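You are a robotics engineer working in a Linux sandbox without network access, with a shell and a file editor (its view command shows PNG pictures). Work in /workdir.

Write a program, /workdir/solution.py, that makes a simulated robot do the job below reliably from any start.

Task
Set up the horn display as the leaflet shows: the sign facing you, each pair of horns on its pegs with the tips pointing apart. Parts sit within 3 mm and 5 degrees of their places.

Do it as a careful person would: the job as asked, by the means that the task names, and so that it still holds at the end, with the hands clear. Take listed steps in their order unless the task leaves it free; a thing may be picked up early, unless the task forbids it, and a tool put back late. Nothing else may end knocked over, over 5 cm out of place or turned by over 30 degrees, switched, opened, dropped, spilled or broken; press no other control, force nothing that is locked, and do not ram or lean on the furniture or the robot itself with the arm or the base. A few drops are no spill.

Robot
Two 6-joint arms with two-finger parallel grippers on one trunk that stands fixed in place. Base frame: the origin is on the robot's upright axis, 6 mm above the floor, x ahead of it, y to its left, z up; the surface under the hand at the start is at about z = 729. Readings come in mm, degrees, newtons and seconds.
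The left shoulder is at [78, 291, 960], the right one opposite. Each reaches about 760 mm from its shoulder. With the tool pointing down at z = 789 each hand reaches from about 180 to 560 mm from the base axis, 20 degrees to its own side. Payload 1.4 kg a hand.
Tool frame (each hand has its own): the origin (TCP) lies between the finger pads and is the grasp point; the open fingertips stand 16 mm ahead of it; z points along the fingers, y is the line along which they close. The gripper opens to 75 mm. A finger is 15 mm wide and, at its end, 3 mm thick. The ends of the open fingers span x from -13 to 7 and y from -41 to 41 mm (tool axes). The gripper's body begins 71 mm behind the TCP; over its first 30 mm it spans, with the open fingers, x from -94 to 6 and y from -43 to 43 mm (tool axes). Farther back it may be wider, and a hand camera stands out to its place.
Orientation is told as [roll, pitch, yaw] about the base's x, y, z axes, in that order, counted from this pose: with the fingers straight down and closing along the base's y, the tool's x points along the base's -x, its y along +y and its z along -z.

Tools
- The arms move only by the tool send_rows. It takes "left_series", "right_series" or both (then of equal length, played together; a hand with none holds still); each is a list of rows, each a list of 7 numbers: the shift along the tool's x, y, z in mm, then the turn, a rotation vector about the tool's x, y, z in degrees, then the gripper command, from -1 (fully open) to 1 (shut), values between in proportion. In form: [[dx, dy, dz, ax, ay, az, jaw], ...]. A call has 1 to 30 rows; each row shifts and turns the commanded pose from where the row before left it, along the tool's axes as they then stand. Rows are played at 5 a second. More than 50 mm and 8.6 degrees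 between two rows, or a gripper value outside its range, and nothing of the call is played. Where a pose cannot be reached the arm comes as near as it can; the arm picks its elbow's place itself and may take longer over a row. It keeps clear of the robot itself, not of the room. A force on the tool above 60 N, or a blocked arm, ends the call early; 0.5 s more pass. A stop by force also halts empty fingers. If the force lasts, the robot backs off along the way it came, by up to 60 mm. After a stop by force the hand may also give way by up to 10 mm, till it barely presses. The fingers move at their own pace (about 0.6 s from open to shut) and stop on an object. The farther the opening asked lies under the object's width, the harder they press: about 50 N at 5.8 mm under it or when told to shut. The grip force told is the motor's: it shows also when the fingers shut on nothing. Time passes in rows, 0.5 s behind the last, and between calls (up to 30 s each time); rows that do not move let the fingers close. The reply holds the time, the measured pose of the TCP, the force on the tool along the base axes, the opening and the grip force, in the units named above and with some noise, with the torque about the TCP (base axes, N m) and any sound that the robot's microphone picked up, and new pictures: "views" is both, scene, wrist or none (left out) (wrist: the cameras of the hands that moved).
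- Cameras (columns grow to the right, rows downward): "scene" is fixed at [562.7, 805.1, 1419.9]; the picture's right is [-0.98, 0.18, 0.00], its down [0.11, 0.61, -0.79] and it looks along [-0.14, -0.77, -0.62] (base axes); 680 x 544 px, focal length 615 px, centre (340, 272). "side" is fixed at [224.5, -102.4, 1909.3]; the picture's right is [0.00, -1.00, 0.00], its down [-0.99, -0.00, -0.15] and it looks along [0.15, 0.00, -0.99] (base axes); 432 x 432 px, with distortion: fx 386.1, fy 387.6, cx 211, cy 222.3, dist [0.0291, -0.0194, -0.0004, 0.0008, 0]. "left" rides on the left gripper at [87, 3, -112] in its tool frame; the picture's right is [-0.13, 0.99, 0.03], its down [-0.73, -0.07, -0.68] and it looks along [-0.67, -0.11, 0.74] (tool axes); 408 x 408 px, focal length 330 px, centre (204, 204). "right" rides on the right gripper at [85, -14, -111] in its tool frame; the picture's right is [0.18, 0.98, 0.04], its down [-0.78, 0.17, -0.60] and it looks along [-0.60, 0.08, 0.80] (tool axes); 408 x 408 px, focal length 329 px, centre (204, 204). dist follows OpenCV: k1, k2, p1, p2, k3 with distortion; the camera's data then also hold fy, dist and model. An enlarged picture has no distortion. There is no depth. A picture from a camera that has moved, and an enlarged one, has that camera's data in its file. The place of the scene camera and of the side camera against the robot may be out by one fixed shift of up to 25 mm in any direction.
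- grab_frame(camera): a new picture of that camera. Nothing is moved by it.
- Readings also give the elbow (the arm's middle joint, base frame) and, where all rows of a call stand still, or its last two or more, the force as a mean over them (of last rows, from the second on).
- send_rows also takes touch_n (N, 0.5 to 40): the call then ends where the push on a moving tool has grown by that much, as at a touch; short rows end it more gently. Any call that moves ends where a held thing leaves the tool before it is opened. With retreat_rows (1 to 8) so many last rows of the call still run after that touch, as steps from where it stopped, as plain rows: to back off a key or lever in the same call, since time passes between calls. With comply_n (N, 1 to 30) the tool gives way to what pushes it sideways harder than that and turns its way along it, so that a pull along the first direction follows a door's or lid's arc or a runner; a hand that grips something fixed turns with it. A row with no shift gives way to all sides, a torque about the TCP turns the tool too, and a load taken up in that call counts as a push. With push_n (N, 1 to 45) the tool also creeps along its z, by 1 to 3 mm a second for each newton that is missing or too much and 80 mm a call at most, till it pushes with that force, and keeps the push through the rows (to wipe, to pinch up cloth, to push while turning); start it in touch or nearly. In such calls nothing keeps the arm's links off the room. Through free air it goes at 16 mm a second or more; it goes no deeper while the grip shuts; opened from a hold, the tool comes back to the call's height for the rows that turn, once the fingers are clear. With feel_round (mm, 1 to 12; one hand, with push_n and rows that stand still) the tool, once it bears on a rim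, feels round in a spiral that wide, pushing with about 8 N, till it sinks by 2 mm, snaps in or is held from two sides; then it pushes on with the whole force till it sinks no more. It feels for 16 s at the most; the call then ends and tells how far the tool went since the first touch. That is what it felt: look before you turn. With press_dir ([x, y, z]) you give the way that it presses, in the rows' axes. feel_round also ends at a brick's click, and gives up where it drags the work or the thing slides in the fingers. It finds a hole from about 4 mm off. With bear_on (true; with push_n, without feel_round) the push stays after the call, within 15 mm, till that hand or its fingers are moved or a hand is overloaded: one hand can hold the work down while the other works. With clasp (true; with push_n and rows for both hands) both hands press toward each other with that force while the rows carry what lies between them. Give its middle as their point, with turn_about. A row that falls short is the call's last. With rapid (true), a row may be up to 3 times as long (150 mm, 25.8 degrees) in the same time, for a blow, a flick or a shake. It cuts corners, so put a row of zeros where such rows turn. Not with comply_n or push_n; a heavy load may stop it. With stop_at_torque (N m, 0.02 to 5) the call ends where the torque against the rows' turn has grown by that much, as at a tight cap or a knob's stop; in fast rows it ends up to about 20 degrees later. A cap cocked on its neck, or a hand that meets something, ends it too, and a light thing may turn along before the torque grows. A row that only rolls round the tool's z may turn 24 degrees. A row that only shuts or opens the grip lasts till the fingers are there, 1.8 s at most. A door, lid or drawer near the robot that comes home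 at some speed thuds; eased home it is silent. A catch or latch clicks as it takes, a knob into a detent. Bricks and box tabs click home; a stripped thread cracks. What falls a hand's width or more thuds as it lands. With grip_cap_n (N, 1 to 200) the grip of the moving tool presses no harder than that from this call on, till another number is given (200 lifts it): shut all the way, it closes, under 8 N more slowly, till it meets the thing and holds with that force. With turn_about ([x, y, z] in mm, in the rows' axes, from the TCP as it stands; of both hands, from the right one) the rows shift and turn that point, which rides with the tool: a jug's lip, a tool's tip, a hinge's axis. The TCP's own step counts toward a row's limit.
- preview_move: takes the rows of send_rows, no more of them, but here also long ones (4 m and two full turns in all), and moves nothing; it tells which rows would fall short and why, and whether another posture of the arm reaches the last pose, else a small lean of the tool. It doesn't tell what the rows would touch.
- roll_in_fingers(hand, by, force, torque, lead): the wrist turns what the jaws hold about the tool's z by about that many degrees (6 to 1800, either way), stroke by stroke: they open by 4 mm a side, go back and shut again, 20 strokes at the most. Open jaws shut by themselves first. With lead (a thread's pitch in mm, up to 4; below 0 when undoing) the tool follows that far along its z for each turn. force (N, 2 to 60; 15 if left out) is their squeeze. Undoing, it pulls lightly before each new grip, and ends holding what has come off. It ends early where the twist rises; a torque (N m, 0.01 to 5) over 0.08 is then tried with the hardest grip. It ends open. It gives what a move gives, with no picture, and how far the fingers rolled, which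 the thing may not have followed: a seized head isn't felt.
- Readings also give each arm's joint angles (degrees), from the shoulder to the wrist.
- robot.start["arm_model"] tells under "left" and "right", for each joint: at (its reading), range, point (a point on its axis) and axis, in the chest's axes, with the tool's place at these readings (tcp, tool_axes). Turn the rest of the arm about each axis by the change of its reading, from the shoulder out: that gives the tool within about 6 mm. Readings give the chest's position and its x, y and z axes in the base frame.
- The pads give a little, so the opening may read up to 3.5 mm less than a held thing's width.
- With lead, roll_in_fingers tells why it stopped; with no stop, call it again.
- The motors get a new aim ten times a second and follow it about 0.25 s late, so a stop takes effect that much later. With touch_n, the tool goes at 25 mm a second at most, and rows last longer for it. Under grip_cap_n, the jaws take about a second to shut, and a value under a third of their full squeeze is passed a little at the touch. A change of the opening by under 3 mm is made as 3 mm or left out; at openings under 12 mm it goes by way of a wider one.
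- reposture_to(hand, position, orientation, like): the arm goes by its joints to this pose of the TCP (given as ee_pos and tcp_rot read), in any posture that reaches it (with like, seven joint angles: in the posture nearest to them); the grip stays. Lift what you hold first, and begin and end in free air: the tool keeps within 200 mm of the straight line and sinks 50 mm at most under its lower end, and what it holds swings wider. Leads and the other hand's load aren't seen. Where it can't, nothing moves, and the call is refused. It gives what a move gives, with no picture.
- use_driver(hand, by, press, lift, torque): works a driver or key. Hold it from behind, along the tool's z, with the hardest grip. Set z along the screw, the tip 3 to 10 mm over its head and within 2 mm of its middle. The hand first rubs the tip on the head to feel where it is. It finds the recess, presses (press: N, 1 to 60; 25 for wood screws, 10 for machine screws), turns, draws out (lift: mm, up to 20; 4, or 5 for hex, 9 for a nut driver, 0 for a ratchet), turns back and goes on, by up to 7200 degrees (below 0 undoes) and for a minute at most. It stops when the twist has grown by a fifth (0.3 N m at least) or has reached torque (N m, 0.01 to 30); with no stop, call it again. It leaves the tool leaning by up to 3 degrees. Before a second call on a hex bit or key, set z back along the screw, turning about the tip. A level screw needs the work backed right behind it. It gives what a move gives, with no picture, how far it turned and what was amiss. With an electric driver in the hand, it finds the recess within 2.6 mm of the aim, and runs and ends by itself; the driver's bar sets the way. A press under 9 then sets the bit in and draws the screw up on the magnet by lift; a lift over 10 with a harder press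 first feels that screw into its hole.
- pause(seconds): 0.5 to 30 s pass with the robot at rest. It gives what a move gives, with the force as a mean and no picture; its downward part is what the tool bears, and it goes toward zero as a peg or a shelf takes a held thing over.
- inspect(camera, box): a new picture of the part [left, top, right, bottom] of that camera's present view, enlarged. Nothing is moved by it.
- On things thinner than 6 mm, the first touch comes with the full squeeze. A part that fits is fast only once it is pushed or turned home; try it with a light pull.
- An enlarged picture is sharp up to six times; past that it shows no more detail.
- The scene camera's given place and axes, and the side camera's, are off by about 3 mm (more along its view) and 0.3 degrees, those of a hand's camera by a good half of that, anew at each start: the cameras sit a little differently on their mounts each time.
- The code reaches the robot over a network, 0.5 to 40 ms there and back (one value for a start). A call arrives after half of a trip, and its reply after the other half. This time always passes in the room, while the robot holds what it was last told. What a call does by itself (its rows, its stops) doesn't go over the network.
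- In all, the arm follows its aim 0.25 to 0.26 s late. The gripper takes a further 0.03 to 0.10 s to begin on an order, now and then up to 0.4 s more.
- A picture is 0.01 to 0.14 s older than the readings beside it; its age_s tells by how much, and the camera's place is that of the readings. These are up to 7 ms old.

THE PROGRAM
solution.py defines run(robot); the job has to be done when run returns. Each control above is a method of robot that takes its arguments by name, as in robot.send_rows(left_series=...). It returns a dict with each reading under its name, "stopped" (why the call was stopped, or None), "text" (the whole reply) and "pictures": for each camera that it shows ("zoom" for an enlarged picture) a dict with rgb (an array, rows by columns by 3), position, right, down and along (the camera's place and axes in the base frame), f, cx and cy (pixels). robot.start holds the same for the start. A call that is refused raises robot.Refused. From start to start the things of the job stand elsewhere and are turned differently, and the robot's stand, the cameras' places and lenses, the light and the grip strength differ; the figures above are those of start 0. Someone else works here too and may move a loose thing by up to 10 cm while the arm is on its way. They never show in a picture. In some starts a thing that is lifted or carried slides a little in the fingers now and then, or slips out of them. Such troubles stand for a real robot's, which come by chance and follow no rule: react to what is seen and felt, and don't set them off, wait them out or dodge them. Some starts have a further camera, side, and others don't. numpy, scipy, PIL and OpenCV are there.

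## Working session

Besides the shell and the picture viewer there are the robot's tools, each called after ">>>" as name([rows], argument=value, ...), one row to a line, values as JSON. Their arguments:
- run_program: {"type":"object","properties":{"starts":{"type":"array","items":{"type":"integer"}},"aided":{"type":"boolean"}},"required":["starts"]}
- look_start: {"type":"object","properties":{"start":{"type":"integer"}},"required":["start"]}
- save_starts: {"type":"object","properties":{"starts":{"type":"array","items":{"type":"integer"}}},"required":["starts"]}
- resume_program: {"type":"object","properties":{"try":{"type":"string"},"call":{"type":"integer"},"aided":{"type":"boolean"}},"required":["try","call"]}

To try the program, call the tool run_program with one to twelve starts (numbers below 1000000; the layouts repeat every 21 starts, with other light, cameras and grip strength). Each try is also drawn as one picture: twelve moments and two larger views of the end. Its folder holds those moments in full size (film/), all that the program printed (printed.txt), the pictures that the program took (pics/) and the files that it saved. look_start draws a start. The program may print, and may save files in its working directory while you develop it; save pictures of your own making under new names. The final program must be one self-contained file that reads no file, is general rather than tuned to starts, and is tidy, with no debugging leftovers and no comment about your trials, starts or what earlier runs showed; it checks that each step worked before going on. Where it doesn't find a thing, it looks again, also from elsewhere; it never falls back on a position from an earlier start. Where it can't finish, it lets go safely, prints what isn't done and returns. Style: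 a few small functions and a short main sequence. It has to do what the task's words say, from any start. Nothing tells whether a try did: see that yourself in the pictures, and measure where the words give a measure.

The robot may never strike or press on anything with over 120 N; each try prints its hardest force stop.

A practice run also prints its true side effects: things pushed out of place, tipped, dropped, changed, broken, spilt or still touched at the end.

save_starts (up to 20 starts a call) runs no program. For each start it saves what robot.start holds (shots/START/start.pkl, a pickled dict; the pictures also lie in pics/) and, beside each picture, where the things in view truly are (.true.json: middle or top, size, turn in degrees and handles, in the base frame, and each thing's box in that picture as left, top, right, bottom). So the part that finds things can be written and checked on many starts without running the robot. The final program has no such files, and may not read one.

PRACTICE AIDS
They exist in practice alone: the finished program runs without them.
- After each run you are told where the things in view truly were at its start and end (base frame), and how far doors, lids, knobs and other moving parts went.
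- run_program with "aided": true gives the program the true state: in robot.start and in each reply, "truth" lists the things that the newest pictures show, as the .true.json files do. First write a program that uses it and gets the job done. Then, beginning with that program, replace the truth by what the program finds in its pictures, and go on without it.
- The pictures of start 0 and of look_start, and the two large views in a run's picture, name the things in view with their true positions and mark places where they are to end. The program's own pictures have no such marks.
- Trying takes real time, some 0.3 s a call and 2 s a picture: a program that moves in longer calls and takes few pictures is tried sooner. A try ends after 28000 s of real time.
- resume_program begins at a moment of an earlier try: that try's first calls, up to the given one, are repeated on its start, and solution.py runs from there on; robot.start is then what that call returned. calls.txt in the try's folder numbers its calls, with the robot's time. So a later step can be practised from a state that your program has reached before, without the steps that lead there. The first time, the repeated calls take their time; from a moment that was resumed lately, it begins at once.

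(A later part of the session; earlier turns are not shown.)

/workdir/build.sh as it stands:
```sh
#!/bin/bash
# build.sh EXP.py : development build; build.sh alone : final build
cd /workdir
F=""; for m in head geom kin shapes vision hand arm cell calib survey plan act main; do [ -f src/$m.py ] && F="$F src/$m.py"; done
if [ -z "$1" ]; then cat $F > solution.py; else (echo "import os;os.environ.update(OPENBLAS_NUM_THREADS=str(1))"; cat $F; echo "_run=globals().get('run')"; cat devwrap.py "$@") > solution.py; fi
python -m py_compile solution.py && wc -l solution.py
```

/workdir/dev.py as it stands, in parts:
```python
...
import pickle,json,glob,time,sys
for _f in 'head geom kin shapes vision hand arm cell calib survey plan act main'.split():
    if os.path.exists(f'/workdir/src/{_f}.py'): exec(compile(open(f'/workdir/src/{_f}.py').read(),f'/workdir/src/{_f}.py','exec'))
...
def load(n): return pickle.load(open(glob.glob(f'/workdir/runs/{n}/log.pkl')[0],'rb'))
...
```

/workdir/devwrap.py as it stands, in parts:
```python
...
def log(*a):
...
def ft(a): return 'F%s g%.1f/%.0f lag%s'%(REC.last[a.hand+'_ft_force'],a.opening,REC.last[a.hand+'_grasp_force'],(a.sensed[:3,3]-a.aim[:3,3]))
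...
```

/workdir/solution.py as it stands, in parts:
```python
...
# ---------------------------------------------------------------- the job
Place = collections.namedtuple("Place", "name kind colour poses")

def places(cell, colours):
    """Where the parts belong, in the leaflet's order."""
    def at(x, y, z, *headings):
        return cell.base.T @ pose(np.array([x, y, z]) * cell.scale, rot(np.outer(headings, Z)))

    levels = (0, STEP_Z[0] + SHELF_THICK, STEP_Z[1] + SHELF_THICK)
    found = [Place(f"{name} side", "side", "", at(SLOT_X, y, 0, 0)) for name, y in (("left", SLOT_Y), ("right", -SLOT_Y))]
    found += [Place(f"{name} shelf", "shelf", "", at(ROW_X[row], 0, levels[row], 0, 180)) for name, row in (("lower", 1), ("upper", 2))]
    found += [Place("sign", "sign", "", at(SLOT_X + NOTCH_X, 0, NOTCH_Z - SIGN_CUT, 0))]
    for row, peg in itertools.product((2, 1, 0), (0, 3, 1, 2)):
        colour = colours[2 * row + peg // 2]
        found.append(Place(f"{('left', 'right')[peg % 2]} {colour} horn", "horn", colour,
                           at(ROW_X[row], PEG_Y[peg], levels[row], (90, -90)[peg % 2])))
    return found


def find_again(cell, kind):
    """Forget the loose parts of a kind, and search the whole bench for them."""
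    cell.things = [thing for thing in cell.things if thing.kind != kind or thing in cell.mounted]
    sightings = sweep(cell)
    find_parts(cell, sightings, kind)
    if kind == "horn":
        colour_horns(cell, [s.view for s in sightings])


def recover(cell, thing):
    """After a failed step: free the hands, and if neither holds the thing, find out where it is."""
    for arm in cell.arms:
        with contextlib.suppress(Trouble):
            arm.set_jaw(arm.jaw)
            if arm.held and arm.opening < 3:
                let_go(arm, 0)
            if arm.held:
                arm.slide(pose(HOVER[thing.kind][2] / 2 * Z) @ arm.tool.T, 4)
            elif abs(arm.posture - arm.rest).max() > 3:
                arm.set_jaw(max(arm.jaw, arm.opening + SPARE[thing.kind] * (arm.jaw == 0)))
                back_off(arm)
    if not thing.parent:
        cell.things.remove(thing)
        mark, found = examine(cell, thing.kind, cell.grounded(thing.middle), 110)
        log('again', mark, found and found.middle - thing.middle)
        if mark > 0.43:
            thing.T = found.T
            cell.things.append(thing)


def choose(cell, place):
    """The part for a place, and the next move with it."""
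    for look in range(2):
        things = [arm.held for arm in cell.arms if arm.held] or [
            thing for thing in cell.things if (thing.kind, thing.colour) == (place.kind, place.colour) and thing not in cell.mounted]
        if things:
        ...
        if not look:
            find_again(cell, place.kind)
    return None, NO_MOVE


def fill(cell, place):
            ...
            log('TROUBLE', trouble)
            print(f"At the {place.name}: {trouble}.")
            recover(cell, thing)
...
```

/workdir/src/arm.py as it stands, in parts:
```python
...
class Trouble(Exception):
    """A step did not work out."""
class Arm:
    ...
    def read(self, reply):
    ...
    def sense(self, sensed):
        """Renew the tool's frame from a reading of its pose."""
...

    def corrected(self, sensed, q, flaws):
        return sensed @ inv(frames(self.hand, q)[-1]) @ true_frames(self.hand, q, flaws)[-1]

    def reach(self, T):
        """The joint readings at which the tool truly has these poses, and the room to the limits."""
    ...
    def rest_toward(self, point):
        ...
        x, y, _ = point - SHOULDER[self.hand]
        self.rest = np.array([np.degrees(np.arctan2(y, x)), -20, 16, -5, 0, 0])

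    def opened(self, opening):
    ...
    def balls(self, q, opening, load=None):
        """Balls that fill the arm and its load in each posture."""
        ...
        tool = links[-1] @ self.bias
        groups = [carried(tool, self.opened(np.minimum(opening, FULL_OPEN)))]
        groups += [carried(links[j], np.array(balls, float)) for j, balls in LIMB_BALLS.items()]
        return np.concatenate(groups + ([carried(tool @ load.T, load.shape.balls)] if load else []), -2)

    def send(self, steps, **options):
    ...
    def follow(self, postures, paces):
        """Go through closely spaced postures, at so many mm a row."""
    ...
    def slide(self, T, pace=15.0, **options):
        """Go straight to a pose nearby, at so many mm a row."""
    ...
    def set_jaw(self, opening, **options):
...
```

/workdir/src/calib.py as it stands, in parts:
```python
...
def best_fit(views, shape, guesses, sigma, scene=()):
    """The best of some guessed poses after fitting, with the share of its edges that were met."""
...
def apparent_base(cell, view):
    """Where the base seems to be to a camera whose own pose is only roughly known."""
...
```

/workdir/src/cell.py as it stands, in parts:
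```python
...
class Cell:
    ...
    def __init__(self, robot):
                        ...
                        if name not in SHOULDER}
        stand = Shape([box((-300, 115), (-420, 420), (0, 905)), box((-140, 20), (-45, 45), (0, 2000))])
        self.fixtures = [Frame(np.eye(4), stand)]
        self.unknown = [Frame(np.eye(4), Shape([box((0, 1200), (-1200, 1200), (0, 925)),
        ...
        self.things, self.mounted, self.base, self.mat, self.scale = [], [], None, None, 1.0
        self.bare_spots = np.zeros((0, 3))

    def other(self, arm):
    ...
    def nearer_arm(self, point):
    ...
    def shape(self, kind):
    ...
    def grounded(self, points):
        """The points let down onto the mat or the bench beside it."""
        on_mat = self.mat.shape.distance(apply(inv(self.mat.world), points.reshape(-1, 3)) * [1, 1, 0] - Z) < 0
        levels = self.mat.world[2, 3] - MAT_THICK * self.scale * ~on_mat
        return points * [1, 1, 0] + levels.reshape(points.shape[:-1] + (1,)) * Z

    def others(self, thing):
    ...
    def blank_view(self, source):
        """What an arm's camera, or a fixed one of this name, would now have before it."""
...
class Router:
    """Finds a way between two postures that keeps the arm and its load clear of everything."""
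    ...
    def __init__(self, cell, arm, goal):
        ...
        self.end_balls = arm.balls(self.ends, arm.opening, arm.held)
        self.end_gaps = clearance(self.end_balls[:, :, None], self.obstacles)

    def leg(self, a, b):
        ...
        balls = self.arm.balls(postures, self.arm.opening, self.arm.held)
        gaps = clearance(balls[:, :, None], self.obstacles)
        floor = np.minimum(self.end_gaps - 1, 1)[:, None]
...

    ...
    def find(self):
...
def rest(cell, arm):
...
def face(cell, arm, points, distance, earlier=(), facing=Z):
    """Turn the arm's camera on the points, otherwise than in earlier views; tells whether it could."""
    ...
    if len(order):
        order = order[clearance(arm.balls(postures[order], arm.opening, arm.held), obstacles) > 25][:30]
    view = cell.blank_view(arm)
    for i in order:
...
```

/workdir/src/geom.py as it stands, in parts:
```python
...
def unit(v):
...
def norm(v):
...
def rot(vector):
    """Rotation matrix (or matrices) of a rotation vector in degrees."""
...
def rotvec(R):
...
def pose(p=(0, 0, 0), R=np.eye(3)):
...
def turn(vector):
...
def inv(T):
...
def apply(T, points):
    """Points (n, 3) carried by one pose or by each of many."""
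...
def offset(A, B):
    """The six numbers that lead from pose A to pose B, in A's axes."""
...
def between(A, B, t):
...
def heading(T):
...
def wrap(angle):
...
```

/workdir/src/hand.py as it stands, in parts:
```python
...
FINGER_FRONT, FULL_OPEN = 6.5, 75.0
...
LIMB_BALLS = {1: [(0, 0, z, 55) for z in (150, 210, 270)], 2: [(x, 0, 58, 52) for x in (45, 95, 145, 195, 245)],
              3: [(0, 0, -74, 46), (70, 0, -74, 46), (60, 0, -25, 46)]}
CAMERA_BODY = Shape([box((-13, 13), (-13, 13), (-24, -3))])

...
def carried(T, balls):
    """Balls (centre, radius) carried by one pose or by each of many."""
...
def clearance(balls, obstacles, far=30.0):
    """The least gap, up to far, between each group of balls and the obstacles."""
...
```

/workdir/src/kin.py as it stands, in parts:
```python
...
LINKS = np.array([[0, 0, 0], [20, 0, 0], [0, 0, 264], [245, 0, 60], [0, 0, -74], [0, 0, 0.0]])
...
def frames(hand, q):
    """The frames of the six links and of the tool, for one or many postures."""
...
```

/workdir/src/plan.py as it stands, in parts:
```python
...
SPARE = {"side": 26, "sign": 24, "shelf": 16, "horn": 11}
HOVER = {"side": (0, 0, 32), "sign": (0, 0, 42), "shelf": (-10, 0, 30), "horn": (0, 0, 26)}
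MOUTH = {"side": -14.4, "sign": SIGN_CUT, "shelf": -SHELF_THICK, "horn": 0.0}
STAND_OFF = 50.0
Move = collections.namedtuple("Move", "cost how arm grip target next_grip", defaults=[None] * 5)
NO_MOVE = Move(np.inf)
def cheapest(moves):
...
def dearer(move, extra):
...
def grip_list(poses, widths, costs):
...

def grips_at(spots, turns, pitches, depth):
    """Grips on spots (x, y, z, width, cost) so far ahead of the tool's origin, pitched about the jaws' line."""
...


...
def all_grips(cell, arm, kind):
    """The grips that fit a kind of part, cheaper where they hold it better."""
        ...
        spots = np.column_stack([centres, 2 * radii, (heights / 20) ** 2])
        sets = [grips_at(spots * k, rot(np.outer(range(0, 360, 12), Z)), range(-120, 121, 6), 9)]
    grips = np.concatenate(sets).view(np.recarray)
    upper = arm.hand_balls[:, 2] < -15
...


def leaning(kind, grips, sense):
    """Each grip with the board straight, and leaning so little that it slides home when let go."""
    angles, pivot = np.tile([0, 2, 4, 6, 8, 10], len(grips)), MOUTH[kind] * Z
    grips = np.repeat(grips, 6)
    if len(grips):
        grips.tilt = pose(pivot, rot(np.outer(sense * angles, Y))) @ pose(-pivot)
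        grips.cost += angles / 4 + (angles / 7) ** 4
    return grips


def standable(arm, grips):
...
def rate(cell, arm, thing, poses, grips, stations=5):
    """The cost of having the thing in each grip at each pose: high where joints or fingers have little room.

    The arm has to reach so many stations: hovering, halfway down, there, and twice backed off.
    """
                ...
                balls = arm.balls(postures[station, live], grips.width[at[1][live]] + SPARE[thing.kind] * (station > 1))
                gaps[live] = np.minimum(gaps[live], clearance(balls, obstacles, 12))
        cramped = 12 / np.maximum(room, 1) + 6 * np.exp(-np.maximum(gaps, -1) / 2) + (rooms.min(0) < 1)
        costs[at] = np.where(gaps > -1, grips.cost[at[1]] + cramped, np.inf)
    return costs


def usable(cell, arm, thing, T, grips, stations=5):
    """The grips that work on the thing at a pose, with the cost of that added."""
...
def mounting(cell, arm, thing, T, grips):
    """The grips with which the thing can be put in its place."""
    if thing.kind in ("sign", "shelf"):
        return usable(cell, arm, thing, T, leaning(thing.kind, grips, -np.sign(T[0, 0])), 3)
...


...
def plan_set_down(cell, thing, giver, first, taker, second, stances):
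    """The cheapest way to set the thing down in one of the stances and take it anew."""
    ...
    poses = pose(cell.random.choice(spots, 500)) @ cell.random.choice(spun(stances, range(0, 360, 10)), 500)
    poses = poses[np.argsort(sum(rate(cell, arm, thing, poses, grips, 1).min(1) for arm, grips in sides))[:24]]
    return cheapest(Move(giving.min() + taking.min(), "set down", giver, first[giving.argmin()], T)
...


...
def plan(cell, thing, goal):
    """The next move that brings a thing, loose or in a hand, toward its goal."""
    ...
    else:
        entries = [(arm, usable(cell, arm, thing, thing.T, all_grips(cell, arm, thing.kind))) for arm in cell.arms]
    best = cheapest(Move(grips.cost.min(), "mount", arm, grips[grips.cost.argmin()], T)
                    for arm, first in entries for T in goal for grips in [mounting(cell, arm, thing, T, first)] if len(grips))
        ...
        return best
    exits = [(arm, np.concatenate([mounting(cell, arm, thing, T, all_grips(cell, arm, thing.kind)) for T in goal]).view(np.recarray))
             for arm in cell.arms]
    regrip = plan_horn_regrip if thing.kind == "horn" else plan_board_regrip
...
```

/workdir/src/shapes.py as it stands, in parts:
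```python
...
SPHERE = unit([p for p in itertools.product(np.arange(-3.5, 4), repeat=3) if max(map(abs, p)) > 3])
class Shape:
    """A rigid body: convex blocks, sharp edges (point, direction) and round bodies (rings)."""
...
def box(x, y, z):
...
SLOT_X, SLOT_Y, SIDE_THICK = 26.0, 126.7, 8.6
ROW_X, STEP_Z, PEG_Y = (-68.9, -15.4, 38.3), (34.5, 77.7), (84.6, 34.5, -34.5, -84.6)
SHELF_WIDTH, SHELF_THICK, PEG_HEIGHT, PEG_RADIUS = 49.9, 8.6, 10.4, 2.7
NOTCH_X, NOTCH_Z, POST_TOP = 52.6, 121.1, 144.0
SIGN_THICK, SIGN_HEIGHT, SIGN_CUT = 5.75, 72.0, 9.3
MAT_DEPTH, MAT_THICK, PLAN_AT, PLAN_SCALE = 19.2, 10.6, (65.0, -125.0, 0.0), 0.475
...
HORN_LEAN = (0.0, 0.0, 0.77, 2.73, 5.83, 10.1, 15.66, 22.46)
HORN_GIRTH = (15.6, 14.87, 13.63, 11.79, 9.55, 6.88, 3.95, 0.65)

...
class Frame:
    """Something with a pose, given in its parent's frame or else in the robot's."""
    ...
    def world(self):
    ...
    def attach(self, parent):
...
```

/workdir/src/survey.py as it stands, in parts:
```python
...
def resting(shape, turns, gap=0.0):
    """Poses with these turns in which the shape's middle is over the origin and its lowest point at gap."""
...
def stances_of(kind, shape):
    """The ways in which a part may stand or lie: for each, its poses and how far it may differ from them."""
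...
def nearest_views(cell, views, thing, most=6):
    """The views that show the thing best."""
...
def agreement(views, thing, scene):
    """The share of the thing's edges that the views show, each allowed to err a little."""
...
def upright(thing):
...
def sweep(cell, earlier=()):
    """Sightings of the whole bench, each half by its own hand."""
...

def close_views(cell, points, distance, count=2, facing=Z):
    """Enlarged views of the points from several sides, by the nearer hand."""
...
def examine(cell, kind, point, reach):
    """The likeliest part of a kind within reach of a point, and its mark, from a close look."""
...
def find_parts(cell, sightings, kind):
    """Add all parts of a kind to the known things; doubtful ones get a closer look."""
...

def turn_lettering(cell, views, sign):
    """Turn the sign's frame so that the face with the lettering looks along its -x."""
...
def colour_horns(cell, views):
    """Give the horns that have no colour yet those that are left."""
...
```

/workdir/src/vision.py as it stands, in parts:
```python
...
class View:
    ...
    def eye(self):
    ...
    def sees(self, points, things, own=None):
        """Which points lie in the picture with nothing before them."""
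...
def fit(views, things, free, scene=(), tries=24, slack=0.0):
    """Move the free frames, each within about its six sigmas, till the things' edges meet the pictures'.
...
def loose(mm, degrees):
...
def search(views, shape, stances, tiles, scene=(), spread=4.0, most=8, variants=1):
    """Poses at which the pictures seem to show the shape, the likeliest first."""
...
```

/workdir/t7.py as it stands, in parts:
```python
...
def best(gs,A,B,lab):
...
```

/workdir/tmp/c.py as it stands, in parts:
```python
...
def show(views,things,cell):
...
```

View /workdir/tmp/m.png

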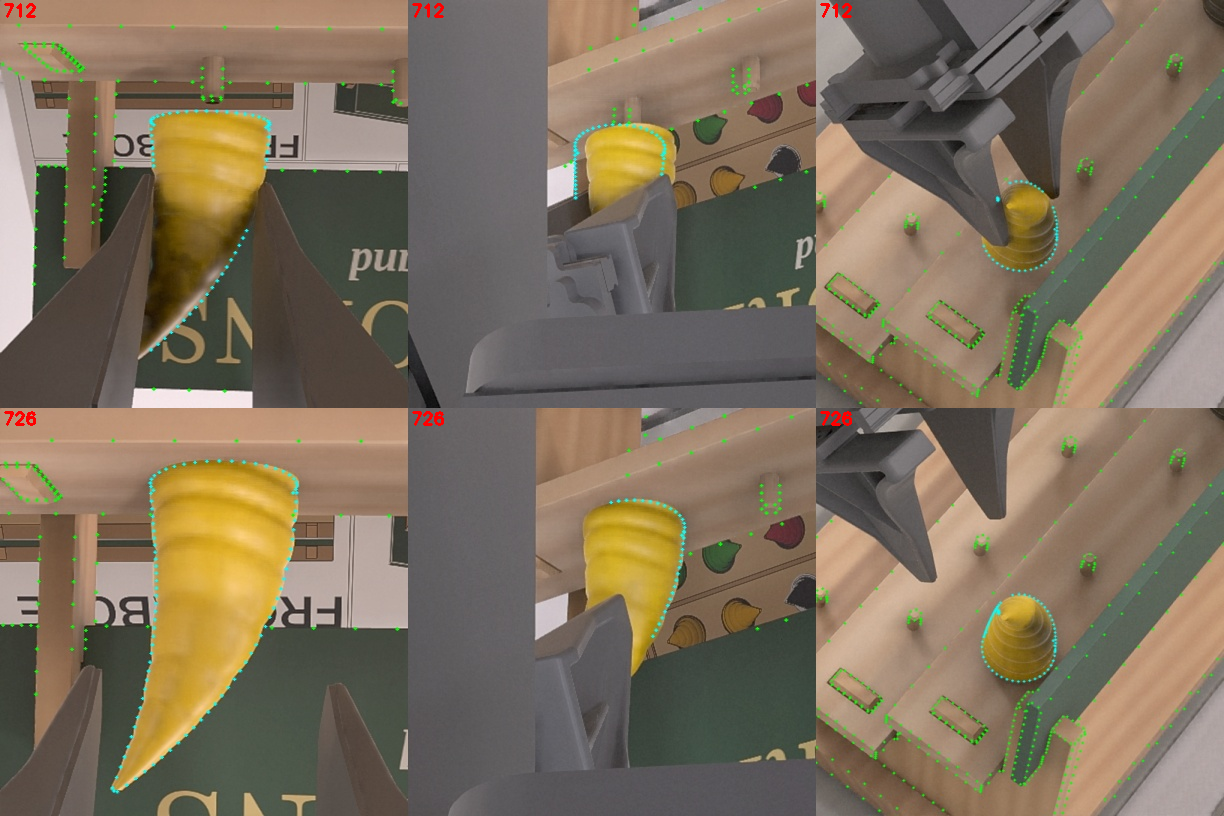

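```bash
cd /workdir; mkdir -p old && cp -r src old/src_ctx4 && python - <<'E'
import re
def sub(f,a,b,n=1):
    s=open(f'src/{f}.py').read();assert s.count(a)>=1,(f,a);open(f'src/{f}.py','w').write(s.replace(a,b) if n==0 else s.replace(a,b,n))
open('sub.py','w').write('''def sub(f,a,b):
    s=open(f'/workdir/src/{f}.py').read();assert s.count(a)==1,(f,s.count(a),a[:60]);open(f'/workdir/src/{f}.py','w').write(s.replace(a,b))
def subdef(f,name,new):
    """replace a top-level def"""
    import re
    s=open(f'/workdir/src/{f}.py').read();m=re.search(r'^def %s\\(.*?(?=\\n\\n\\n|\\Z)'%name,s,re.S|re.M);assert m,name
    open(f'/workdir/src/{f}.py','w').write((s[:m.start()]+new.strip('\\n')+s[m.end():] if new else s[:m.start()]+s[m.end()+3:]).rstrip('\\n')+'\\n')
''')
from sub import *
sub('shapes','HORN_GIRTH = (15.6, 14.87, 13.63, 11.79, 9.55, 6.88, 3.95, 0.65)','HORN_GIRTH = (15.6, 14.93, 13.72, 11.85, 9.67, 6.94, 3.98, 0.65)')
sub('hand','CAMERA_BODY =','LIMB_BALL_COUNT, UPPER_ARM_GIRTH = sum(map(len, LIMB_BALLS.values())), 57.0\nCAMERA_BODY =')
sub('arm','''        groups = [carried(tool, self.opened(np.minimum(opening, FULL_OPEN)))]
        groups += [carried(links[j], np.array(balls, float)) for j, balls in LIMB_BALLS.items()]
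        return np.concatenate(groups + ([carried(tool @ load.T, load.shape.balls)] if load else []), -2)
''','''        groups = [carried(links[j], np.array(balls, float)) for j, balls in LIMB_BALLS.items()]
        groups += [carried(tool, self.opened(np.minimum(opening, FULL_OPEN)))]
        return np.concatenate(groups + ([carried(tool @ load.T, load.shape.balls)] if load else []), -2)

    def gaps(self, q, balls, obstacles, far=30.0):
        """How far each of the arm's balls is from the obstacles and, beyond the wrist, from the upper arm."""
        local = apply(inv(frames(self.hand, q)[1]), balls[..., :3])
        own = norm(local - np.clip(local, 0, LINKS[2])) - balls[..., 3] - UPPER_ARM_GIRTH
        own[..., :LIMB_BALL_COUNT] = far
        return np.minimum(own, clearance(balls[..., None, :], obstacles, far))

    @property
    def lag(self):
        """How far the tool stands off its command."""
        return self.sensed[:3, 3] - self.aim[:3, 3]
''')
sub('arm','''    def corrected(self''','''    def locate(self, T):
        """Take it that the tool truly has this pose, and errs alike nearby."""
        self.bias = inv(self.modelled) @ T
        self.sense(self.sensed)

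    def corrected(self''')
sub('arm','self.rest = np.array([np.degrees(np.arctan2(y, x)), -20, 16, -5, 0, 0])','self.rest = np.array([np.degrees(np.arctan2(y, x)), -17, 14, -6, 0, 0])')
sub('cell','''        stand = Shape([box((-300, 115), (-420, 420), (0, 905)), box((-140, 20), (-45, 45), (0, 2000))])
''','''        stand = Shape([box((-300, 175), (-447, 447), (768, 872)), box((-300, 122), (-400, 400), (0, 912)),
                       box((-160, 45), (-70, 70), (0, 2000))])
''')
sub('cell','''        self.bare_spots = np.zeros((0, 3))
''','''        self.bare_spots, self.mishaps, self.last_grips = np.zeros((0, 3)), [], {}
''')
sub('cell','''        """The points let down onto the mat or the bench beside it."""
        on_mat = self.mat.shape.distance(apply(inv(self.mat.world), points.reshape(-1, 3)) * [1, 1, 0] - Z) < 0
        levels = self.mat.world[2, 3] - MAT_THICK * self.scale * ~on_mat
        return points * [1, 1, 0] + levels.reshape(points.shape[:-1] + (1,)) * Z
''','''        """The points let down onto the bench, the mat, the base or a mounted shelf."""
        spots = points.reshape(-1, 3) * [1, 1, 0] + (self.mat.world[2, 3] - MAT_THICK * self.scale) * Z
        for top in [self.mat] + [thing for thing in self.mounted if thing.kind in ("base", "shelf")]:
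            spots[top.shape.distance(apply(inv(top.world), spots) * [1, 1, 0] - Z) < 0, 2] = top.world[2, 3]
        return spots.reshape(points.shape)
''')
sub('cell','''        self.end_gaps = clearance(self.end_balls[:, :, None], self.obstacles)
''','''        self.end_gaps = arm.gaps(self.ends, self.end_balls, self.obstacles)
        if self.end_gaps[1].min() < -6:
            raise Trouble("there is no room for the arm")
''')
sub('cell','gaps = clearance(balls[:, :, None], self.obstacles)','gaps = self.arm.gaps(postures, balls, self.obstacles)')
subdef('cell','travel','''
def travel(cell, arm, goal, short=0):
    """Take the arm to a posture, or so many steps short of it, slowly where it is near things."""
    if abs(goal - arm.posture).max() > 0.7:
        postures, gaps = Router(cell, arm, goal).find()
        paces, end = np.clip(1.6 * ndimage.minimum_filter1d(gaps, 5), 14, 46), len(postures) - short
        if end > 1:
            arm.follow(postures[:end], paces[:end])
''')
sub('cell','''        order = order[clearance(arm.balls(postures[order], arm.opening, arm.held), obstacles) > 25][:30]
''','''        balls = arm.balls(postures[order], arm.opening, arm.held)
        order = order[arm.gaps(postures[order], balls, obstacles).min(1) > 22][:30]
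''')
sub('plan','gaps[live] = np.minimum(gaps[live], clearance(balls, obstacles, 12))','gaps[live] = np.minimum(gaps[live], arm.gaps(postures[station, live], balls, obstacles, 12).min(1))')
sub('plan','''        costs[at] = np.where(gaps > -1, grips.cost[at[1]] + cramped, np.inf)
''','''        tried = sum(np.exp(-(((T[at] - mishap) * [2, 2, 2, 0.01]) ** 2).sum((1, 2))) for mishap in cell.mishaps)
        costs[at] = np.where(gaps > -1, grips.cost[at[1]] + cramped + tried, np.inf)
''')
sub('plan','''    """The cost of having the thing in each grip at each pose: high where joints or fingers have little room.

    The arm has to reach''','''    """The cost of having the thing in each grip at each pose.

    It is high where joints or fingers have little room, and where a step has failed before.
    The arm has to reach''')
sub('plan','''        sets = [grips_at(spots * k, rot(np.outer(range(0, 360, 12), Z)), range(-120, 121, 6), 9)]
''','''        grips = grips_at(spots * k, rot(np.outer(range(6, 360, 12), Z)), range(-120, 121, 6), 7)
        slant = abs(grips.pose[:, 0, 1]) * np.repeat(heights - 5, len(grips) // len(heights)) / 80
        grips.cost += (slant / 0.22) ** 2
        sets = [grips[slant < 0.26]]
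''')
subdef('plan','leaning','''
def leaning(kind, grips, sense):
    """Each grip with the board leaning by each of the small angles at which it still goes home."""
    (angles, costs), pivot = np.tile(np.transpose(list(LEANS[kind].items())), len(grips)), MOUTH[kind] * Z
    grips = np.repeat(grips, len(LEANS[kind]))
    if len(grips):
        grips.tilt = pose(pivot, rot(np.outer(sense * angles, Y))) @ pose(-pivot)
        grips.cost += costs
    return grips
''')
sub('plan','STAND_OFF = 50.0\n','LEANS = {"shelf": {0: 0, 2: 0.5, 4: 1.1, 6: 2, 8: 3.7, 10: 6.7}, "sign": {4: 0.6, 6: 0, 8: 1.5, 10: 4.5}}\nSTAND_OFF = 50.0\n')
sub('plan','if thing.kind in ("sign", "shelf"):','if thing.kind in LEANS:')
sub('plan','''        entries = [(arm, usable(cell, arm, thing, thing.T, all_grips(cell, arm, thing.kind))) for arm in cell.arms]
''','''        entries = [(arm, usable(cell, arm, thing, thing.T, joined([all_grips(cell, arm, thing.kind), *cell.last_grips.get(thing, [])])))
                   for arm in cell.arms]
''')
sub('plan','''np.concatenate([mounting(cell, arm, thing, T, all_grips(cell, arm, thing.kind)) for T in goal]).view(np.recarray))
             for arm in cell.arms]''','''joined([mounting(cell, arm, thing, T, all_grips(cell, arm, thing.kind)) for T in goal])) for arm in cell.arms]''')
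sub('plan','grips = np.concatenate(sets).view(np.recarray)','grips = joined(sets)')
sub('plan','def grips_at(','''def joined(lists):
    return np.concatenate(lists).view(np.recarray)


def grips_at(''')
subdef('survey','close_views','''
def close_views(cell, points, distance, count=2, facing=Z, margin=0.0):
    """Enlarged views of the points from several sides, by the nearer hand."""
    arm, views = cell.nearer_arm(points.mean(0)), []
    rest(cell, cell.other(arm))
    while len(views) < count and face(cell, arm, points, distance, views, facing):
        views.append(cell.view(arm, np.vstack([points, points.mean(0) + margin * SPHERE])))
    return views
''')
E
cat > src/watch.py <<'E'


# ---------------------------------------------------------------- watching a part
# Half the way between a part's two joints, and the room round each that is worth enlarging.
JOINTS = {"side": (33 * X, box((-20, 20), (-20, 20), (-4, 50))), "horn": (0 * X, box((-24, 24), (-24, 24), (-6, 66))),
          "shelf": (SLOT_Y * Y, box((-30, 30), (-30, 30), (-10, 42))), "sign": (SLOT_Y * Y, box((-30, 30), (-30, 30), (-24, 40)))}
SLIP = np.array([1.5, 0.7, 1.5, 1.5, 3, 1.5])


def joints(cell, kind, T):
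    return apply(T, (np.outer((-1, 1), JOINTS[kind][0]) + MOUTH[kind] * Z) * cell.scale)


def shoot(cell, sources, thing, *targets):
    """For each camera, enlarged views of those joints of the thing, and of their targets, that it has before it."""
    spread, around = JOINTS[thing.kind]
    zones = np.hstack([joints(cell, thing.kind, T)[:, None] + around @ T[:3, :3].T for T in (thing.world, *targets)])
    zones, shots = zones if norm(spread) > 50 else [np.vstack(zones)], []
    for source in sources:
        views = [cell.view(source, zone) for zone in zones if cell.blank_view(source).sees(zone, []).mean() > 0.3]
        shots.append((source, views + ([cell.view(source)] if source is sources[0] and len(views) < len(zones) else [])))
    return [(source, views) for source, views in shots if views]


def measure(cell, shots, thing, sigma, boards=(), supports=()):
    """Fit each shot's camera, then the thing, within sigma if that will do; returns the shares of edges met.

    The boards serve as landmarks, and the supports among them have the last word.
    """
    holder, free, views = thing.parent, {}, [view for _, own in shots for view in own]
    scene = cell.things + [Frame(pose(-2 * Z), cell.mat.shape, cell.mat)]
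    seat = Frame(np.eye(4), parent=holder) if holder else Frame(thing.T)
    thing.attach(seat)
    for source, own in shots:
        pivot, holds = Frame(pose(thing.middle)), source in cell.arms and source.held is thing
        if holds:
            holder.attach(pivot)
        for view in own:
            view.camera.attach(holder if holds else pivot)
        free[pivot] = loose(0.7, 0.1) if source in cell.cameras else loose(1, 0.2)
        fit(own, [thing, *boards], {pivot: 3 * free[pivot]}, scene, 40)
    start, trials = {frame: frame.T for frame in (*free, seat)}, []
    for enough, wider in ((0.62, sigma), (0.42, np.maximum(sigma, loose(4, 5))), (0, loose(10, 12))):
        for frame, frame.T in start.items():
            pass
        fit(views, [thing], {seat: wider}, scene, 40 * len(trials) + 24)
        share = fit(views, [thing, *boards], {**free, seat: wider / 3}, scene, 1)[0, 0]
        trials.append((share - 0.07 * len(trials), wider / 3, {frame: frame.T for frame in start}))
        if share > enough:
            break
    _, free[seat], best = max(trials, key=lambda trial: trial[0])
    for frame, frame.T in best.items():
        pass
    marks = fit(views, [thing, *supports], free, scene, 1)
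    log('meas', thing.kind, [round(float(t[0]), 2) for t in trials], marks.round(2).tolist(), 'seat', offset(start[seat], seat.T), 'piv', *[p.T[:3, 3] - thing.middle for p in list(free)[:1]]); show(views, [thing, *boards], cell)
    thing.attach(holder)
    return marks.prod(1) / (marks[:, 1] + 10)


def gauge(cell, arm, thing, sigma, target=None):
    """Measure how a thing stands against the hand and, near its target, against the parts already mounted."""
    sources, boards, supports = [arm, cell.other(arm), *cell.cameras], [], []
    if target is None:
        shots = shoot(cell, sources[:1] if thing.kind == "horn" else sources, thing)
    else:
        shots = shoot(cell, sources, thing, target)
        boards, supports = landmarks(cell, thing, target)
    shares = measure(cell, shots, thing, sigma, boards, supports)
    arm.locate(shots[0][1][-1].camera.world @ inv(arm.mount))
    if target is not None: log('  off', offset(target, thing.world))
    if shares[0] < 0.36:
        raise Trouble(f"the {thing.kind} is not where it should be")
    if supports and shares[1:].max() < 0.3:
        raise Trouble(f"the place for the {thing.kind} is not where it should be")


def landmarks(cell, thing, target):
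    """The boards already mounted, and those of them on which the thing is to rest."""
    boards = [other for other in cell.mounted if other is not thing and other.kind != "horn"]
    return boards, [board for board in boards if clearance(carried(target, thing.shape.balls), [board]) < 1]


def audit(cell, things):
    """Measure things that should sit in their places; returns the shares of their edges met."""
    shots, sigma = [], (0.6, 0.6, 0.6, 0.5, 0.5, 0.5)
    if things[0].kind == "horn":
        points = np.vstack([apply(thing.T, thing.shape.rings[8:, :3]) for thing in things])
        behind = unit(Z - 0.6 * np.mean([thing.T[:3, 0] for thing in things], 0))
        shots = [(None, [view]) for view in close_views(cell, points, 170 + 15 * len(things), 2 + len(things) // 3, behind, 80)]
        sigma = (0.6, 0.6, 0.3, 0.03, 0.03, 6)
    shares = []
    for thing in things:
        sources = list(cell.cameras) + ([] if len(shots) > 1 else cell.arms)
        shares.append(measure(cell, shots + shoot(cell, sources, thing), thing, sigma, *landmarks(cell, thing, thing.T))[0])
    return shares


def sits(thing, poses, degrees=2.5):
    """Whether the thing is in one of the poses, turned about its upright by so many degrees at most."""
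    misses = offset(poses, thing.world)
    return bool(((norm(misses[..., :3]) < 2.2) & (norm(misses[..., 3:] / (3.5, 3.5, degrees)) < 1)).any())
E
cat > src/act.py <<'E'


# ---------------------------------------------------------------- handling the parts
# Heights over its seat at which a part may first touch, and below which it is caught in its joints.
TOUCH = {"side": 14.4, "shelf": 9.2, "sign": 32.2, "horn": 11.3}
CAUGHT = {"side": 11.5, "shelf": 6.7, "sign": 20.3, "horn": 8.0}
SQUEEZE = {"side": 35, "shelf": 35, "sign": 50, "horn": 20}


def ease(arm, T, pace=3.0, give=6.0, stride=9.0):
    """Go straight to a pose nearby; tells whether the way was free, and takes the push off if it was not."""
    start, lag = arm.tool.T, arm.lag
    way = T[:3, 3] - start[:3, 3]
    stops = between(start, T, np.linspace(0, 1, int(norm(way) / stride) + 2))
    for here, there in zip(stops, stops[1:]):
        arm.slide(arm.tool.T @ inv(here) @ there, pace)
        push = arm.lag - lag
        log('   ease', there[:3, 3] - start[:3, 3], 'push', push, REC.last[arm.hand + '_ft_force'])
        if -push @ unit(way) > give or norm(push) > give + 5:
            arm.slide(pose(0.8 * push) @ arm.tool.T, 3)
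            return False
    return True


def settle(arm, T, points=np.zeros((1, 3)), within=0.45):
    """Nudge the tool toward a pose, till some points that ride on it stand over their goals."""
    lag = arm.lag
    for nudge in range(20):
        miss = norm((apply(arm.tool.T, points) - apply(T, points)) * [1, 1, 0.4]).max()
        if max(miss, norm(offset(arm.tool.T, T)[3:]) / 1.5) < within + 0.03 * nudge:
            break
        if norm(arm.lag - lag) > 7:
            arm.slide(pose(arm.lag - lag) @ arm.tool.T, 3)
            raise Trouble(f"something is in the way of the {arm.hand} hand")
        arm.slide(between(arm.tool.T, T, 0.7), 3)
    log('  settle', nudge, miss, ft(arm))


def reachable(arm, T):
    """The last pose on the straight way to T that the arm's joints allow."""
    poses = between(arm.tool.T, T, np.linspace(0, 1, 11))
    return poses[np.append(arm.reach(poses[1:])[1] > 1, False).argmin()]


def take(cell, arm, thing, grip):
    """Close the hand on a thing that stands, lies or is held by the other hand."""
    sigma = loose(1, 0.7) if thing.kind != "horn" else np.r_[1, 1, 0.5, 0.1, 0.1, 1.5] if upright(thing) else loose(1.5, 4)
    arm.set_jaw(grip.width + SPARE[thing.kind])
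    travel(cell, arm, arm.reach(thing.world @ grip.pose @ pose(-STAND_OFF * Z))[0])
    for back in (22, 0):
        gauge(cell, arm, thing, sigma)
        if not ease(arm, thing.world @ grip.pose @ pose(-back * Z), 6, stride=15):
            raise Trouble(f"something is in the way to the {thing.kind}")
    settle(arm, thing.world @ grip.pose, within=0.9)
    arm.set_jaw(0, grip_cap_n=SQUEEZE[thing.kind])
    arm.set_jaw(0)
    log('grip', arm.opening, grip.width, offset(thing.world @ grip.pose, arm.tool.T), ft(arm))
    if not grip.width - 4 < arm.opening < grip.width + 5:
        raise Trouble(f"the fingers missed the {thing.kind}")
    thing.attach(arm.tool)
    thing.T = pose(-(thing.T @ grip.pose)[1, 3] * Y) @ thing.T
    arm.held = thing


def pick(cell, arm, thing, grip):
    rest(cell, cell.other(arm))
    take(cell, arm, thing, grip)
    if not ease(arm, reachable(arm, pose(HOVER[thing.kind][2] * Z) @ arm.tool.T), 4, stride=14):
        let_go(arm, SPARE[thing.kind])
        raise Trouble(f"the {thing.kind} is stuck")
    gauge(cell, arm, thing, SLIP)


def carry(cell, arm, T):
    """Take the held thing to a pose, and see shortly before it whether the thing has slid in the fingers."""
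    thing, seat = arm.held, arm.held.T
    rest(cell, cell.other(arm))
    travel(cell, arm, arm.reach(T @ inv(seat))[0], 4)
    gauge(cell, arm, thing, SLIP)
    if abs(offset(inv(seat), inv(thing.T))).max() > 5:
        raise Trouble(f"the {thing.kind} has slid in the fingers")
    travel(cell, arm, arm.reach(T @ inv(thing.T))[0])


def let_go(arm, spare):
    """Open the hand by so many mm, and draw it back as far as the arm's joints allow."""
    thing, arm.held = arm.held, None
    if thing and thing.parent is arm.tool:
        thing.attach(None)
    arm.set_jaw(arm.opening + spare)
    arm.slide(reachable(arm, arm.tool.T @ pose(-STAND_OFF * Z)), 8)
    arm.locate(arm.modelled)


def heights(cell, thing, target):
    """How high the thing's two joints stand over their seats, in the kit's own scale."""
    return (joints(cell, thing.kind, thing.world) - joints(cell, thing.kind, target))[:, 2] / cell.scale


def poise(cell, arm, T):
    """Bring the held thing to a pose nearby, its joints with care."""
    thing = arm.held
    ease(arm, T @ inv(thing.T))
    settle(arm, T @ inv(thing.T), joints(cell, thing.kind, thing.T))


def draw_into_notches(cell, arm, target):
    """Rest the leaning sign on the posts a little too far back, and draw it forward till it sinks in."""
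    sign, back = arm.held, cell.base.T[:3, 0]
    poise(cell, arm, pose((TOUCH["sign"] * cell.scale + 2) * Z + 1.5 * back) @ target)
    if ease(arm, pose((POST_TOP - NOTCH_Z - 2.5 - heights(cell, sign, target).mean()) * Z) @ arm.tool.T, 3, 4.5, 7):
        arm.slide(pose(-4 * back - 1.5 * Z) @ arm.tool.T, 0.5)
        arm.slide(pose(2.5 * back - 2 * Z) @ arm.tool.T, 0.5)


def insert(cell, arm, target):
    """Lower the held thing till it is caught in its joints, measuring anew each time it misses them."""
    thing, touch = arm.held, TOUCH[arm.held.kind] * cell.scale
    for attempt in range(8):
        ease(arm, pose((touch + 4) * Z) @ target @ inv(thing.T))
        gauge(cell, arm, thing, SLIP / 2, target)
        lag = arm.lag
        if thing.kind == "sign":
            draw_into_notches(cell, arm, target)
        else:
            aside = np.r_[cell.random.normal(0, 0.6, 2), 0] * (attempt > 1)
            poise(cell, arm, pose((touch + 2) * Z + aside) @ target)
            arm.slide(pose((CAUGHT[thing.kind] - 2 - heights(cell, thing, target).max()) * Z) @ arm.tool.T, 4)
        log('  plunged', attempt, arm.lag - lag, ft(arm))
        gauge(cell, arm, thing, SLIP / 2, target)
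        if heights(cell, thing, target).max() < CAUGHT[thing.kind]:
            return
        arm.slide(pose((touch + 2 - heights(cell, thing, target).min() + (arm.lag - lag)[2]) * Z) @ arm.tool.T, 3)
    raise Trouble(f"the {thing.kind} did not go into its joints")


def release(cell, arm, place):
    """Let go of a thing in its place, and see how it sits there."""
    thing, tool, width = arm.held, arm.tool.T, arm.opening
    let_go(arm, SPARE[thing.kind])
    thing.T = place
    share, = audit(cell, [thing])
    log('  AUDIT', share, offset(place, thing.T))
    if share < 0.4:
        raise Trouble(f"the {thing.kind} is not in its place")
    cell.last_grips = {thing: [grip_list([inv(thing.T) @ tool], [width - 1], [-2])]}
    if sits(thing, place):
        thing.T = place
        cell.mounted.append(thing)


def mount(cell, arm, place, tilt):
    """Put the held thing in its place, as far home as the arm can follow it."""
    thing, target = arm.held, place @ tilt
    carry(cell, arm, pose(cell.base.T[:3, :3] @ HOVER[thing.kind]) @ target)
    gauge(cell, arm, thing, SLIP, target)
    insert(cell, arm, target)
    ease(arm, reachable(arm, pose(heights(cell, thing, target).mean() * Z) @ place @ inv(thing.T)), 2)
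    ease(arm, reachable(arm, pose(-(heights(cell, thing, place).max() + 2.5) * Z) @ arm.tool.T), 2, 3, 7)
    log('  home', offset(place, thing.world), ft(arm))
    release(cell, arm, place)


def turn_on_peg(cell, arm, horn, grip, place):
    angle = wrap(heading(place) - heading(horn.T))
    rest(cell, cell.other(arm))
    take(cell, arm, horn, grip)
    T = horn.world @ turn(angle * Z) @ inv(horn.T)
    arm.slide(T, 3)
    release(cell, arm, place)


def hand_over(cell, giver, target, grip):
    thing, taker = giver.held, cell.other(giver)
    carry(cell, giver, target)
    take(cell, taker, thing, grip)
    let_go(giver, SPARE[thing.kind])
    gauge(cell, taker, thing, SLIP)


def set_down(cell, arm, spot, tilt):
    """Set the held thing on the bench, and let go when it bears on it."""
    thing, target = arm.held, spot @ tilt
    carry(cell, arm, pose(HOVER[thing.kind][2] * Z) @ target)
    ease(arm, pose(5 * Z) @ target @ inv(thing.T), 4)
    ease(arm, pose(-12 * Z) @ arm.tool.T, 2, 2.2, 2)
    log('  down', offset(target, thing.world))
    let_go(arm, 2 * SPARE[thing.kind])
    thing.T = spot


def carry_out(cell, thing, move):
    log('==', move.how, move.cost, move.arm.hand, thing.kind, thing.colour, move.grip.pose[:3, 3], 10 * move.grip.pose[:3, 2], rotvec(move.grip.tilt))
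    if move.how == "mount" and thing.kind == "horn" and not thing.parent and sits(thing, move.target, 25):
        return turn_on_peg(cell, move.arm, thing, move.grip, move.target)
    if not move.arm.held:
        pick(cell, move.arm, thing, move.grip)
    if move.how == "mount":
        mount(cell, move.arm, move.target, move.grip.tilt)
    elif move.how == "hand over":
        hand_over(cell, move.arm, move.target, move.next_grip)
    else:
        set_down(cell, move.arm, move.target, move.grip.tilt)
        look_for(cell, thing, 20)
E
cat > src/main.py <<'E'


# ---------------------------------------------------------------- the job
Place = collections.namedtuple("Place", "name kind colour poses")


def places(cell, colours):
    """Where the parts belong on the base, in the leaflet's order."""
    def at(x, y, z, *headings):
        return pose(np.array([x, y, z]) * cell.scale, rot(np.outer(headings, Z)))

    levels = (0, STEP_Z[0] + SHELF_THICK, STEP_Z[1] + SHELF_THICK)
    found = [Place(f"{name} side", "side", "", at(SLOT_X, y, 0, 0)) for name, y in (("left", SLOT_Y), ("right", -SLOT_Y))]
    found += [Place(f"{name} shelf", "shelf", "", at(ROW_X[row], 0, levels[row], 0, 180)) for name, row in (("lower", 1), ("upper", 2))]
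    found += [Place("sign", "sign", "", at(SLOT_X + NOTCH_X, 0, NOTCH_Z - SIGN_CUT, 0))]
    for row, peg in itertools.product((2, 1, 0), (0, 3, 1, 2)):
        colour = colours[2 * row + peg // 2]
        found.append(Place(f"{('left', 'right')[peg % 2]} {colour} horn", "horn", colour,
                           at(ROW_X[row], PEG_Y[peg], levels[row], (90, -90)[peg % 2])))
    return found


def occupant(cell, place):
    return next((thing for thing in cell.mounted if thing.kind == place.kind and sits(thing, cell.base.T @ place.poses)), None)


def recover(cell, thing):
    """After a failed step: free the hands, and find out where the base and the thing are now."""
    for arm in cell.arms:
        if arm.held or abs(arm.posture - arm.rest).max() > 3:
            cell.mishaps.append(arm.tool.T)
            arm.set_jaw(arm.jaw)
            if arm.held and arm.opening > 3:
                ease(arm, reachable(arm, pose(15 * Z) @ arm.tool.T))
            else:
                let_go(arm, SPARE[thing.kind] * (arm.jaw == 0))
    follow_base(cell)
    if thing in cell.things and not thing.parent:
        look_for(cell, thing, 110)


def choose(cell, place):
    """The part for a place, and the next move with it."""
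    for look in range(2):
        things = [arm.held for arm in cell.arms if arm.held] or [
            thing for thing in cell.things if (thing.kind, thing.colour) == (place.kind, place.colour) and thing not in cell.mounted]
        goal = cell.base.T @ place.poses
        things = [thing for thing in things if norm(thing.world[:3, 3] - goal[0, :3, 3]) < 20] or things
        if things:
            return min(((thing, plan(cell, thing, goal)) for thing in things), key=lambda pair: pair[1].cost)
        if not look:
            find_again(cell, place.kind)
    return None, NO_MOVE


def fill(cell, place):
    """Bring a fitting part to its place, move by move, and recover from those that fail."""
    for _ in range(12):
        if occupant(cell, place):
            return
        with contextlib.suppress(Trouble):
            thing, move = choose(cell, place)
            if not thing:
                break
            try:
                if move.arm:
                    carry_out(cell, thing, move)
                else: log('NO MOVE')
            except Trouble as trouble:
                log('TROUBLE', trouble)
                print(f"At the {place.name}: {trouble}.")
                recover(cell, thing)
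    put_away(cell)


def put_away(cell):
    """Set down on the bench whatever a hand still holds."""
    for arm in cell.arms * 3:
        if arm.held:
            thing, grips = arm.held, grip_list([inv(arm.held.T)], [arm.opening], [0])
            stances = [poses for poses, _ in stances_of(thing.kind, thing.shape)]
            stances.append(resting(thing.shape, thing.world[None, :3, :3]))
            move = cheapest(dearer(plan_set_down(cell, thing, arm, grips, arm, grips, poses), 9 * rank)
                            for rank, poses in enumerate(stances))
            with contextlib.suppress(Trouble):
                if move.arm:
                    carry_out(cell, thing, move)


def check_horns(cell, wanted):
    """Measure the mounted horns once more; those that are out of place count as loose again."""
    for side in (1, -1):
        filled = [(occupant(cell, place), place) for place in wanted
                  if place.kind == "horn" and side * place.poses[0, 1, 3] > 0 and occupant(cell, place)]
        for (horn, place), share in zip(filled, audit(cell, [horn for horn, _ in filled]) if filled else []):
            log('CHECK', place.name, share, offset(cell.base.T @ place.poses[0], horn.T))
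            if share < 0.35 or not sits(horn, cell.base.T @ place.poses, 3.3):
                cell.mounted.remove(horn)
            else:
                horn.T = cell.base.T @ place.poses[0]
E
python - <<'E'
from sub import *
sub('survey','def turn_lettering(','''def find_again(cell, kind):
    """Forget the loose parts of a kind, and search the whole bench for them."""
    cell.things = [thing for thing in cell.things if thing.kind != kind or thing in cell.mounted]
    sightings = sweep(cell)
    find_parts(cell, sightings, kind)
    colour_horns(cell, [s.view for s in sightings])


def look_for(cell, thing, reach):
    """Find a loose thing anew near where it was, or else forget it."""
    cell.things.remove(thing)
    for distance in sorted({reach, 110}):
        mark, found = examine(cell, thing.kind, cell.grounded(thing.middle), distance)
        log('look_for', distance, mark, found and offset(thing.T, found.T))
        if mark > 0.43:
            thing.T = found.T
            cell.things.append(thing)
            return


def follow_base(cell):
    """If the base has been pushed, let all that stands on its mat go along."""
    base = cell.base
    views = [cell.view(source, base.middle + 220 * SPHERE) for source in [*cell.cameras, *cell.arms]]
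    views = nearest_views(cell, views, base)
    T, share = best_fit(views, base.shape, [apparent_base(cell, view) for view in views], (4, 4, 2, 0.3, 0.3, 2), cell.things[1:])
    log('follow_base', share, T is not None and offset(base.T, T), agreement(views, base, cell.things))
    if share > 0.4 and agreement(views, Frame(T, base.shape), cell.things[1:]) > agreement(views, base, cell.things) + 0.15:
        move = pose([*T[:2, 3], base.T[2, 3]], rot(Z * heading(T))) @ inv(base.T)
        for thing in cell.things + cell.unknown:
            if cell.grounded(thing.middle)[2] > cell.mat.world[2, 3] - 1:
                thing.T = move @ thing.T


def turn_lettering(''')
sub('plan','''    poses = poses[np.argsort(sum(''','''    poses = poses[clearance(carried(poses, thing.shape.balls), cell.others(thing) + cell.unknown) > 12]
    poses = poses[np.argsort(sum(''')
E
sed -i 's/survey plan act main/survey plan watch act main/' build.sh dev.py; cat t6.py; cat p6.sh
```

```text
# offline planner test on the true layouts
from dev import *
def fake_cell(i):
    r=Fake(i);c=Cell(r);T=truth(i);B,c.scale=true_base(T);s=c.scale
    c.base=Frame(B,c.shape('base'),kind='base');c.things=[c.base]+true_things(T)
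    bounds = [box((-900, 900), y, (-300, 900)) for y in ((-900, -630), (700, 900))]
    bench = box((-260, 600), (-700, 700), (-90, -(MAT_DEPTH + MAT_THICK) * s))
    c.mat = Frame(pose(np.array([-58, 0, -MAT_DEPTH]) * s), mat_shape().scaled(s), c.base)
    c.fixtures += [Frame(np.eye(4), Shape(bounds + [bench]), c.base), c.mat]
    c.things.append(Frame(B@pose((140,0,-26),rot(-Y*60)),leaflet_shape(),kind='leaflet'))
    c.unknown=[stand_under(t,c.mat.world[2,3]) for t in c.things if t.kind in('shelf','sign','side')]
    for t in c.things:
        if t.kind=='horn' and t.tilt>20:
            L=lying(t.shape);t.T=pose(c.grounded(t.middle[None])[0],rot(Z*c.random.uniform(0,360)))@L[abs(np.degrees(np.arccos(L[:,2,2]))-t.tilt).argmin()]
    sp=c.grounded(apply(B, box(range(-215, 100, 15), range(-480, 481, 15), [0])));pa=sp[:,None]+circle(Z,24,20)[:,:3]
    c.bare_spots=sp[(np.ptp(c.grounded(pa)[...,2],axis=1)==0)&(clearance(np.insert(sp,3,20,1)[:,None],c.unknown)>0)]
    return c
if __name__=='__main__':
  for i in map(int,sys.argv[1:]):
    c=fake_cell(i);t0=time.time();out=[]
    for a in c.arms: a.rest_toward(c.base.middle);rest(c,a)
    for P in places(c,['white','blue','gold','green','black','red'])[:int(os.environ.get('N',99))]:
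        opts=[t for t in c.things if t.kind==P.kind and t not in c.mounted and (P.kind!='horn' or t.colour==P.colour)]
        if not opts: continue
        m,t=min(((plan(c,t,P.poses),t) for t in opts),key=lambda x:x[0].cost);o=P.kind[:3]*(P.kind!='horn')+'_'*int(t.T[2,2]<.9)
        for k in range(5):
            if m.cost==np.inf: o+='FAIL%s'%t.middle[:2].round();break
            o+='%s%s%.0f'%(m.arm.hand[0].upper(),m.how[0].replace('m',''),m.cost);t.parent=None;t.T=m.target;m.arm.held=None
            if m.how=='mount':
                if t.kind=='sign' or P.name=='upper shelf':
                    g=m.grip;T=m.target@g.tilt@g.pose;q,st=solve_arm(m.arm.hand,pose(Z*42)@T)
                    o+='(y%.0f p%.0f t%.0f st%.0f q5 %.0f)'%((g.pose@[0,0,4,1])[1],np.degrees(np.arccos(-g.pose[2,2])),-rotvec(g.tilt)[1],st,q[4])
                if t.kind=='shelf' and m.grip.width<20: o+='f'
                break
            if m.how=='hand over':
                b=c.other(m.arm);b.held=t;b.opening=m.next_grip.width;t.parent=b.tool;t.T=inv(m.next_grip.pose)
            m=plan(c,t,P.poses)
        for a in c.arms: a.held=None
        t.parent=None;t.T=P.poses[0];c.mounted.append(t);out.append(o)
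    print(i,' '.join(out),'t%.0f'%(time.time()-t0),flush=True)
(python t6.py 0 1 2 3 4 5 6 7 8 9 10 > tmp/p1.txt 2>&1 & python t6.py 11 12 13 14 15 16 17 18 19 20 > tmp/p2.txt 2>&1; wait); cat tmp/p1.txt tmp/p2.txt
```

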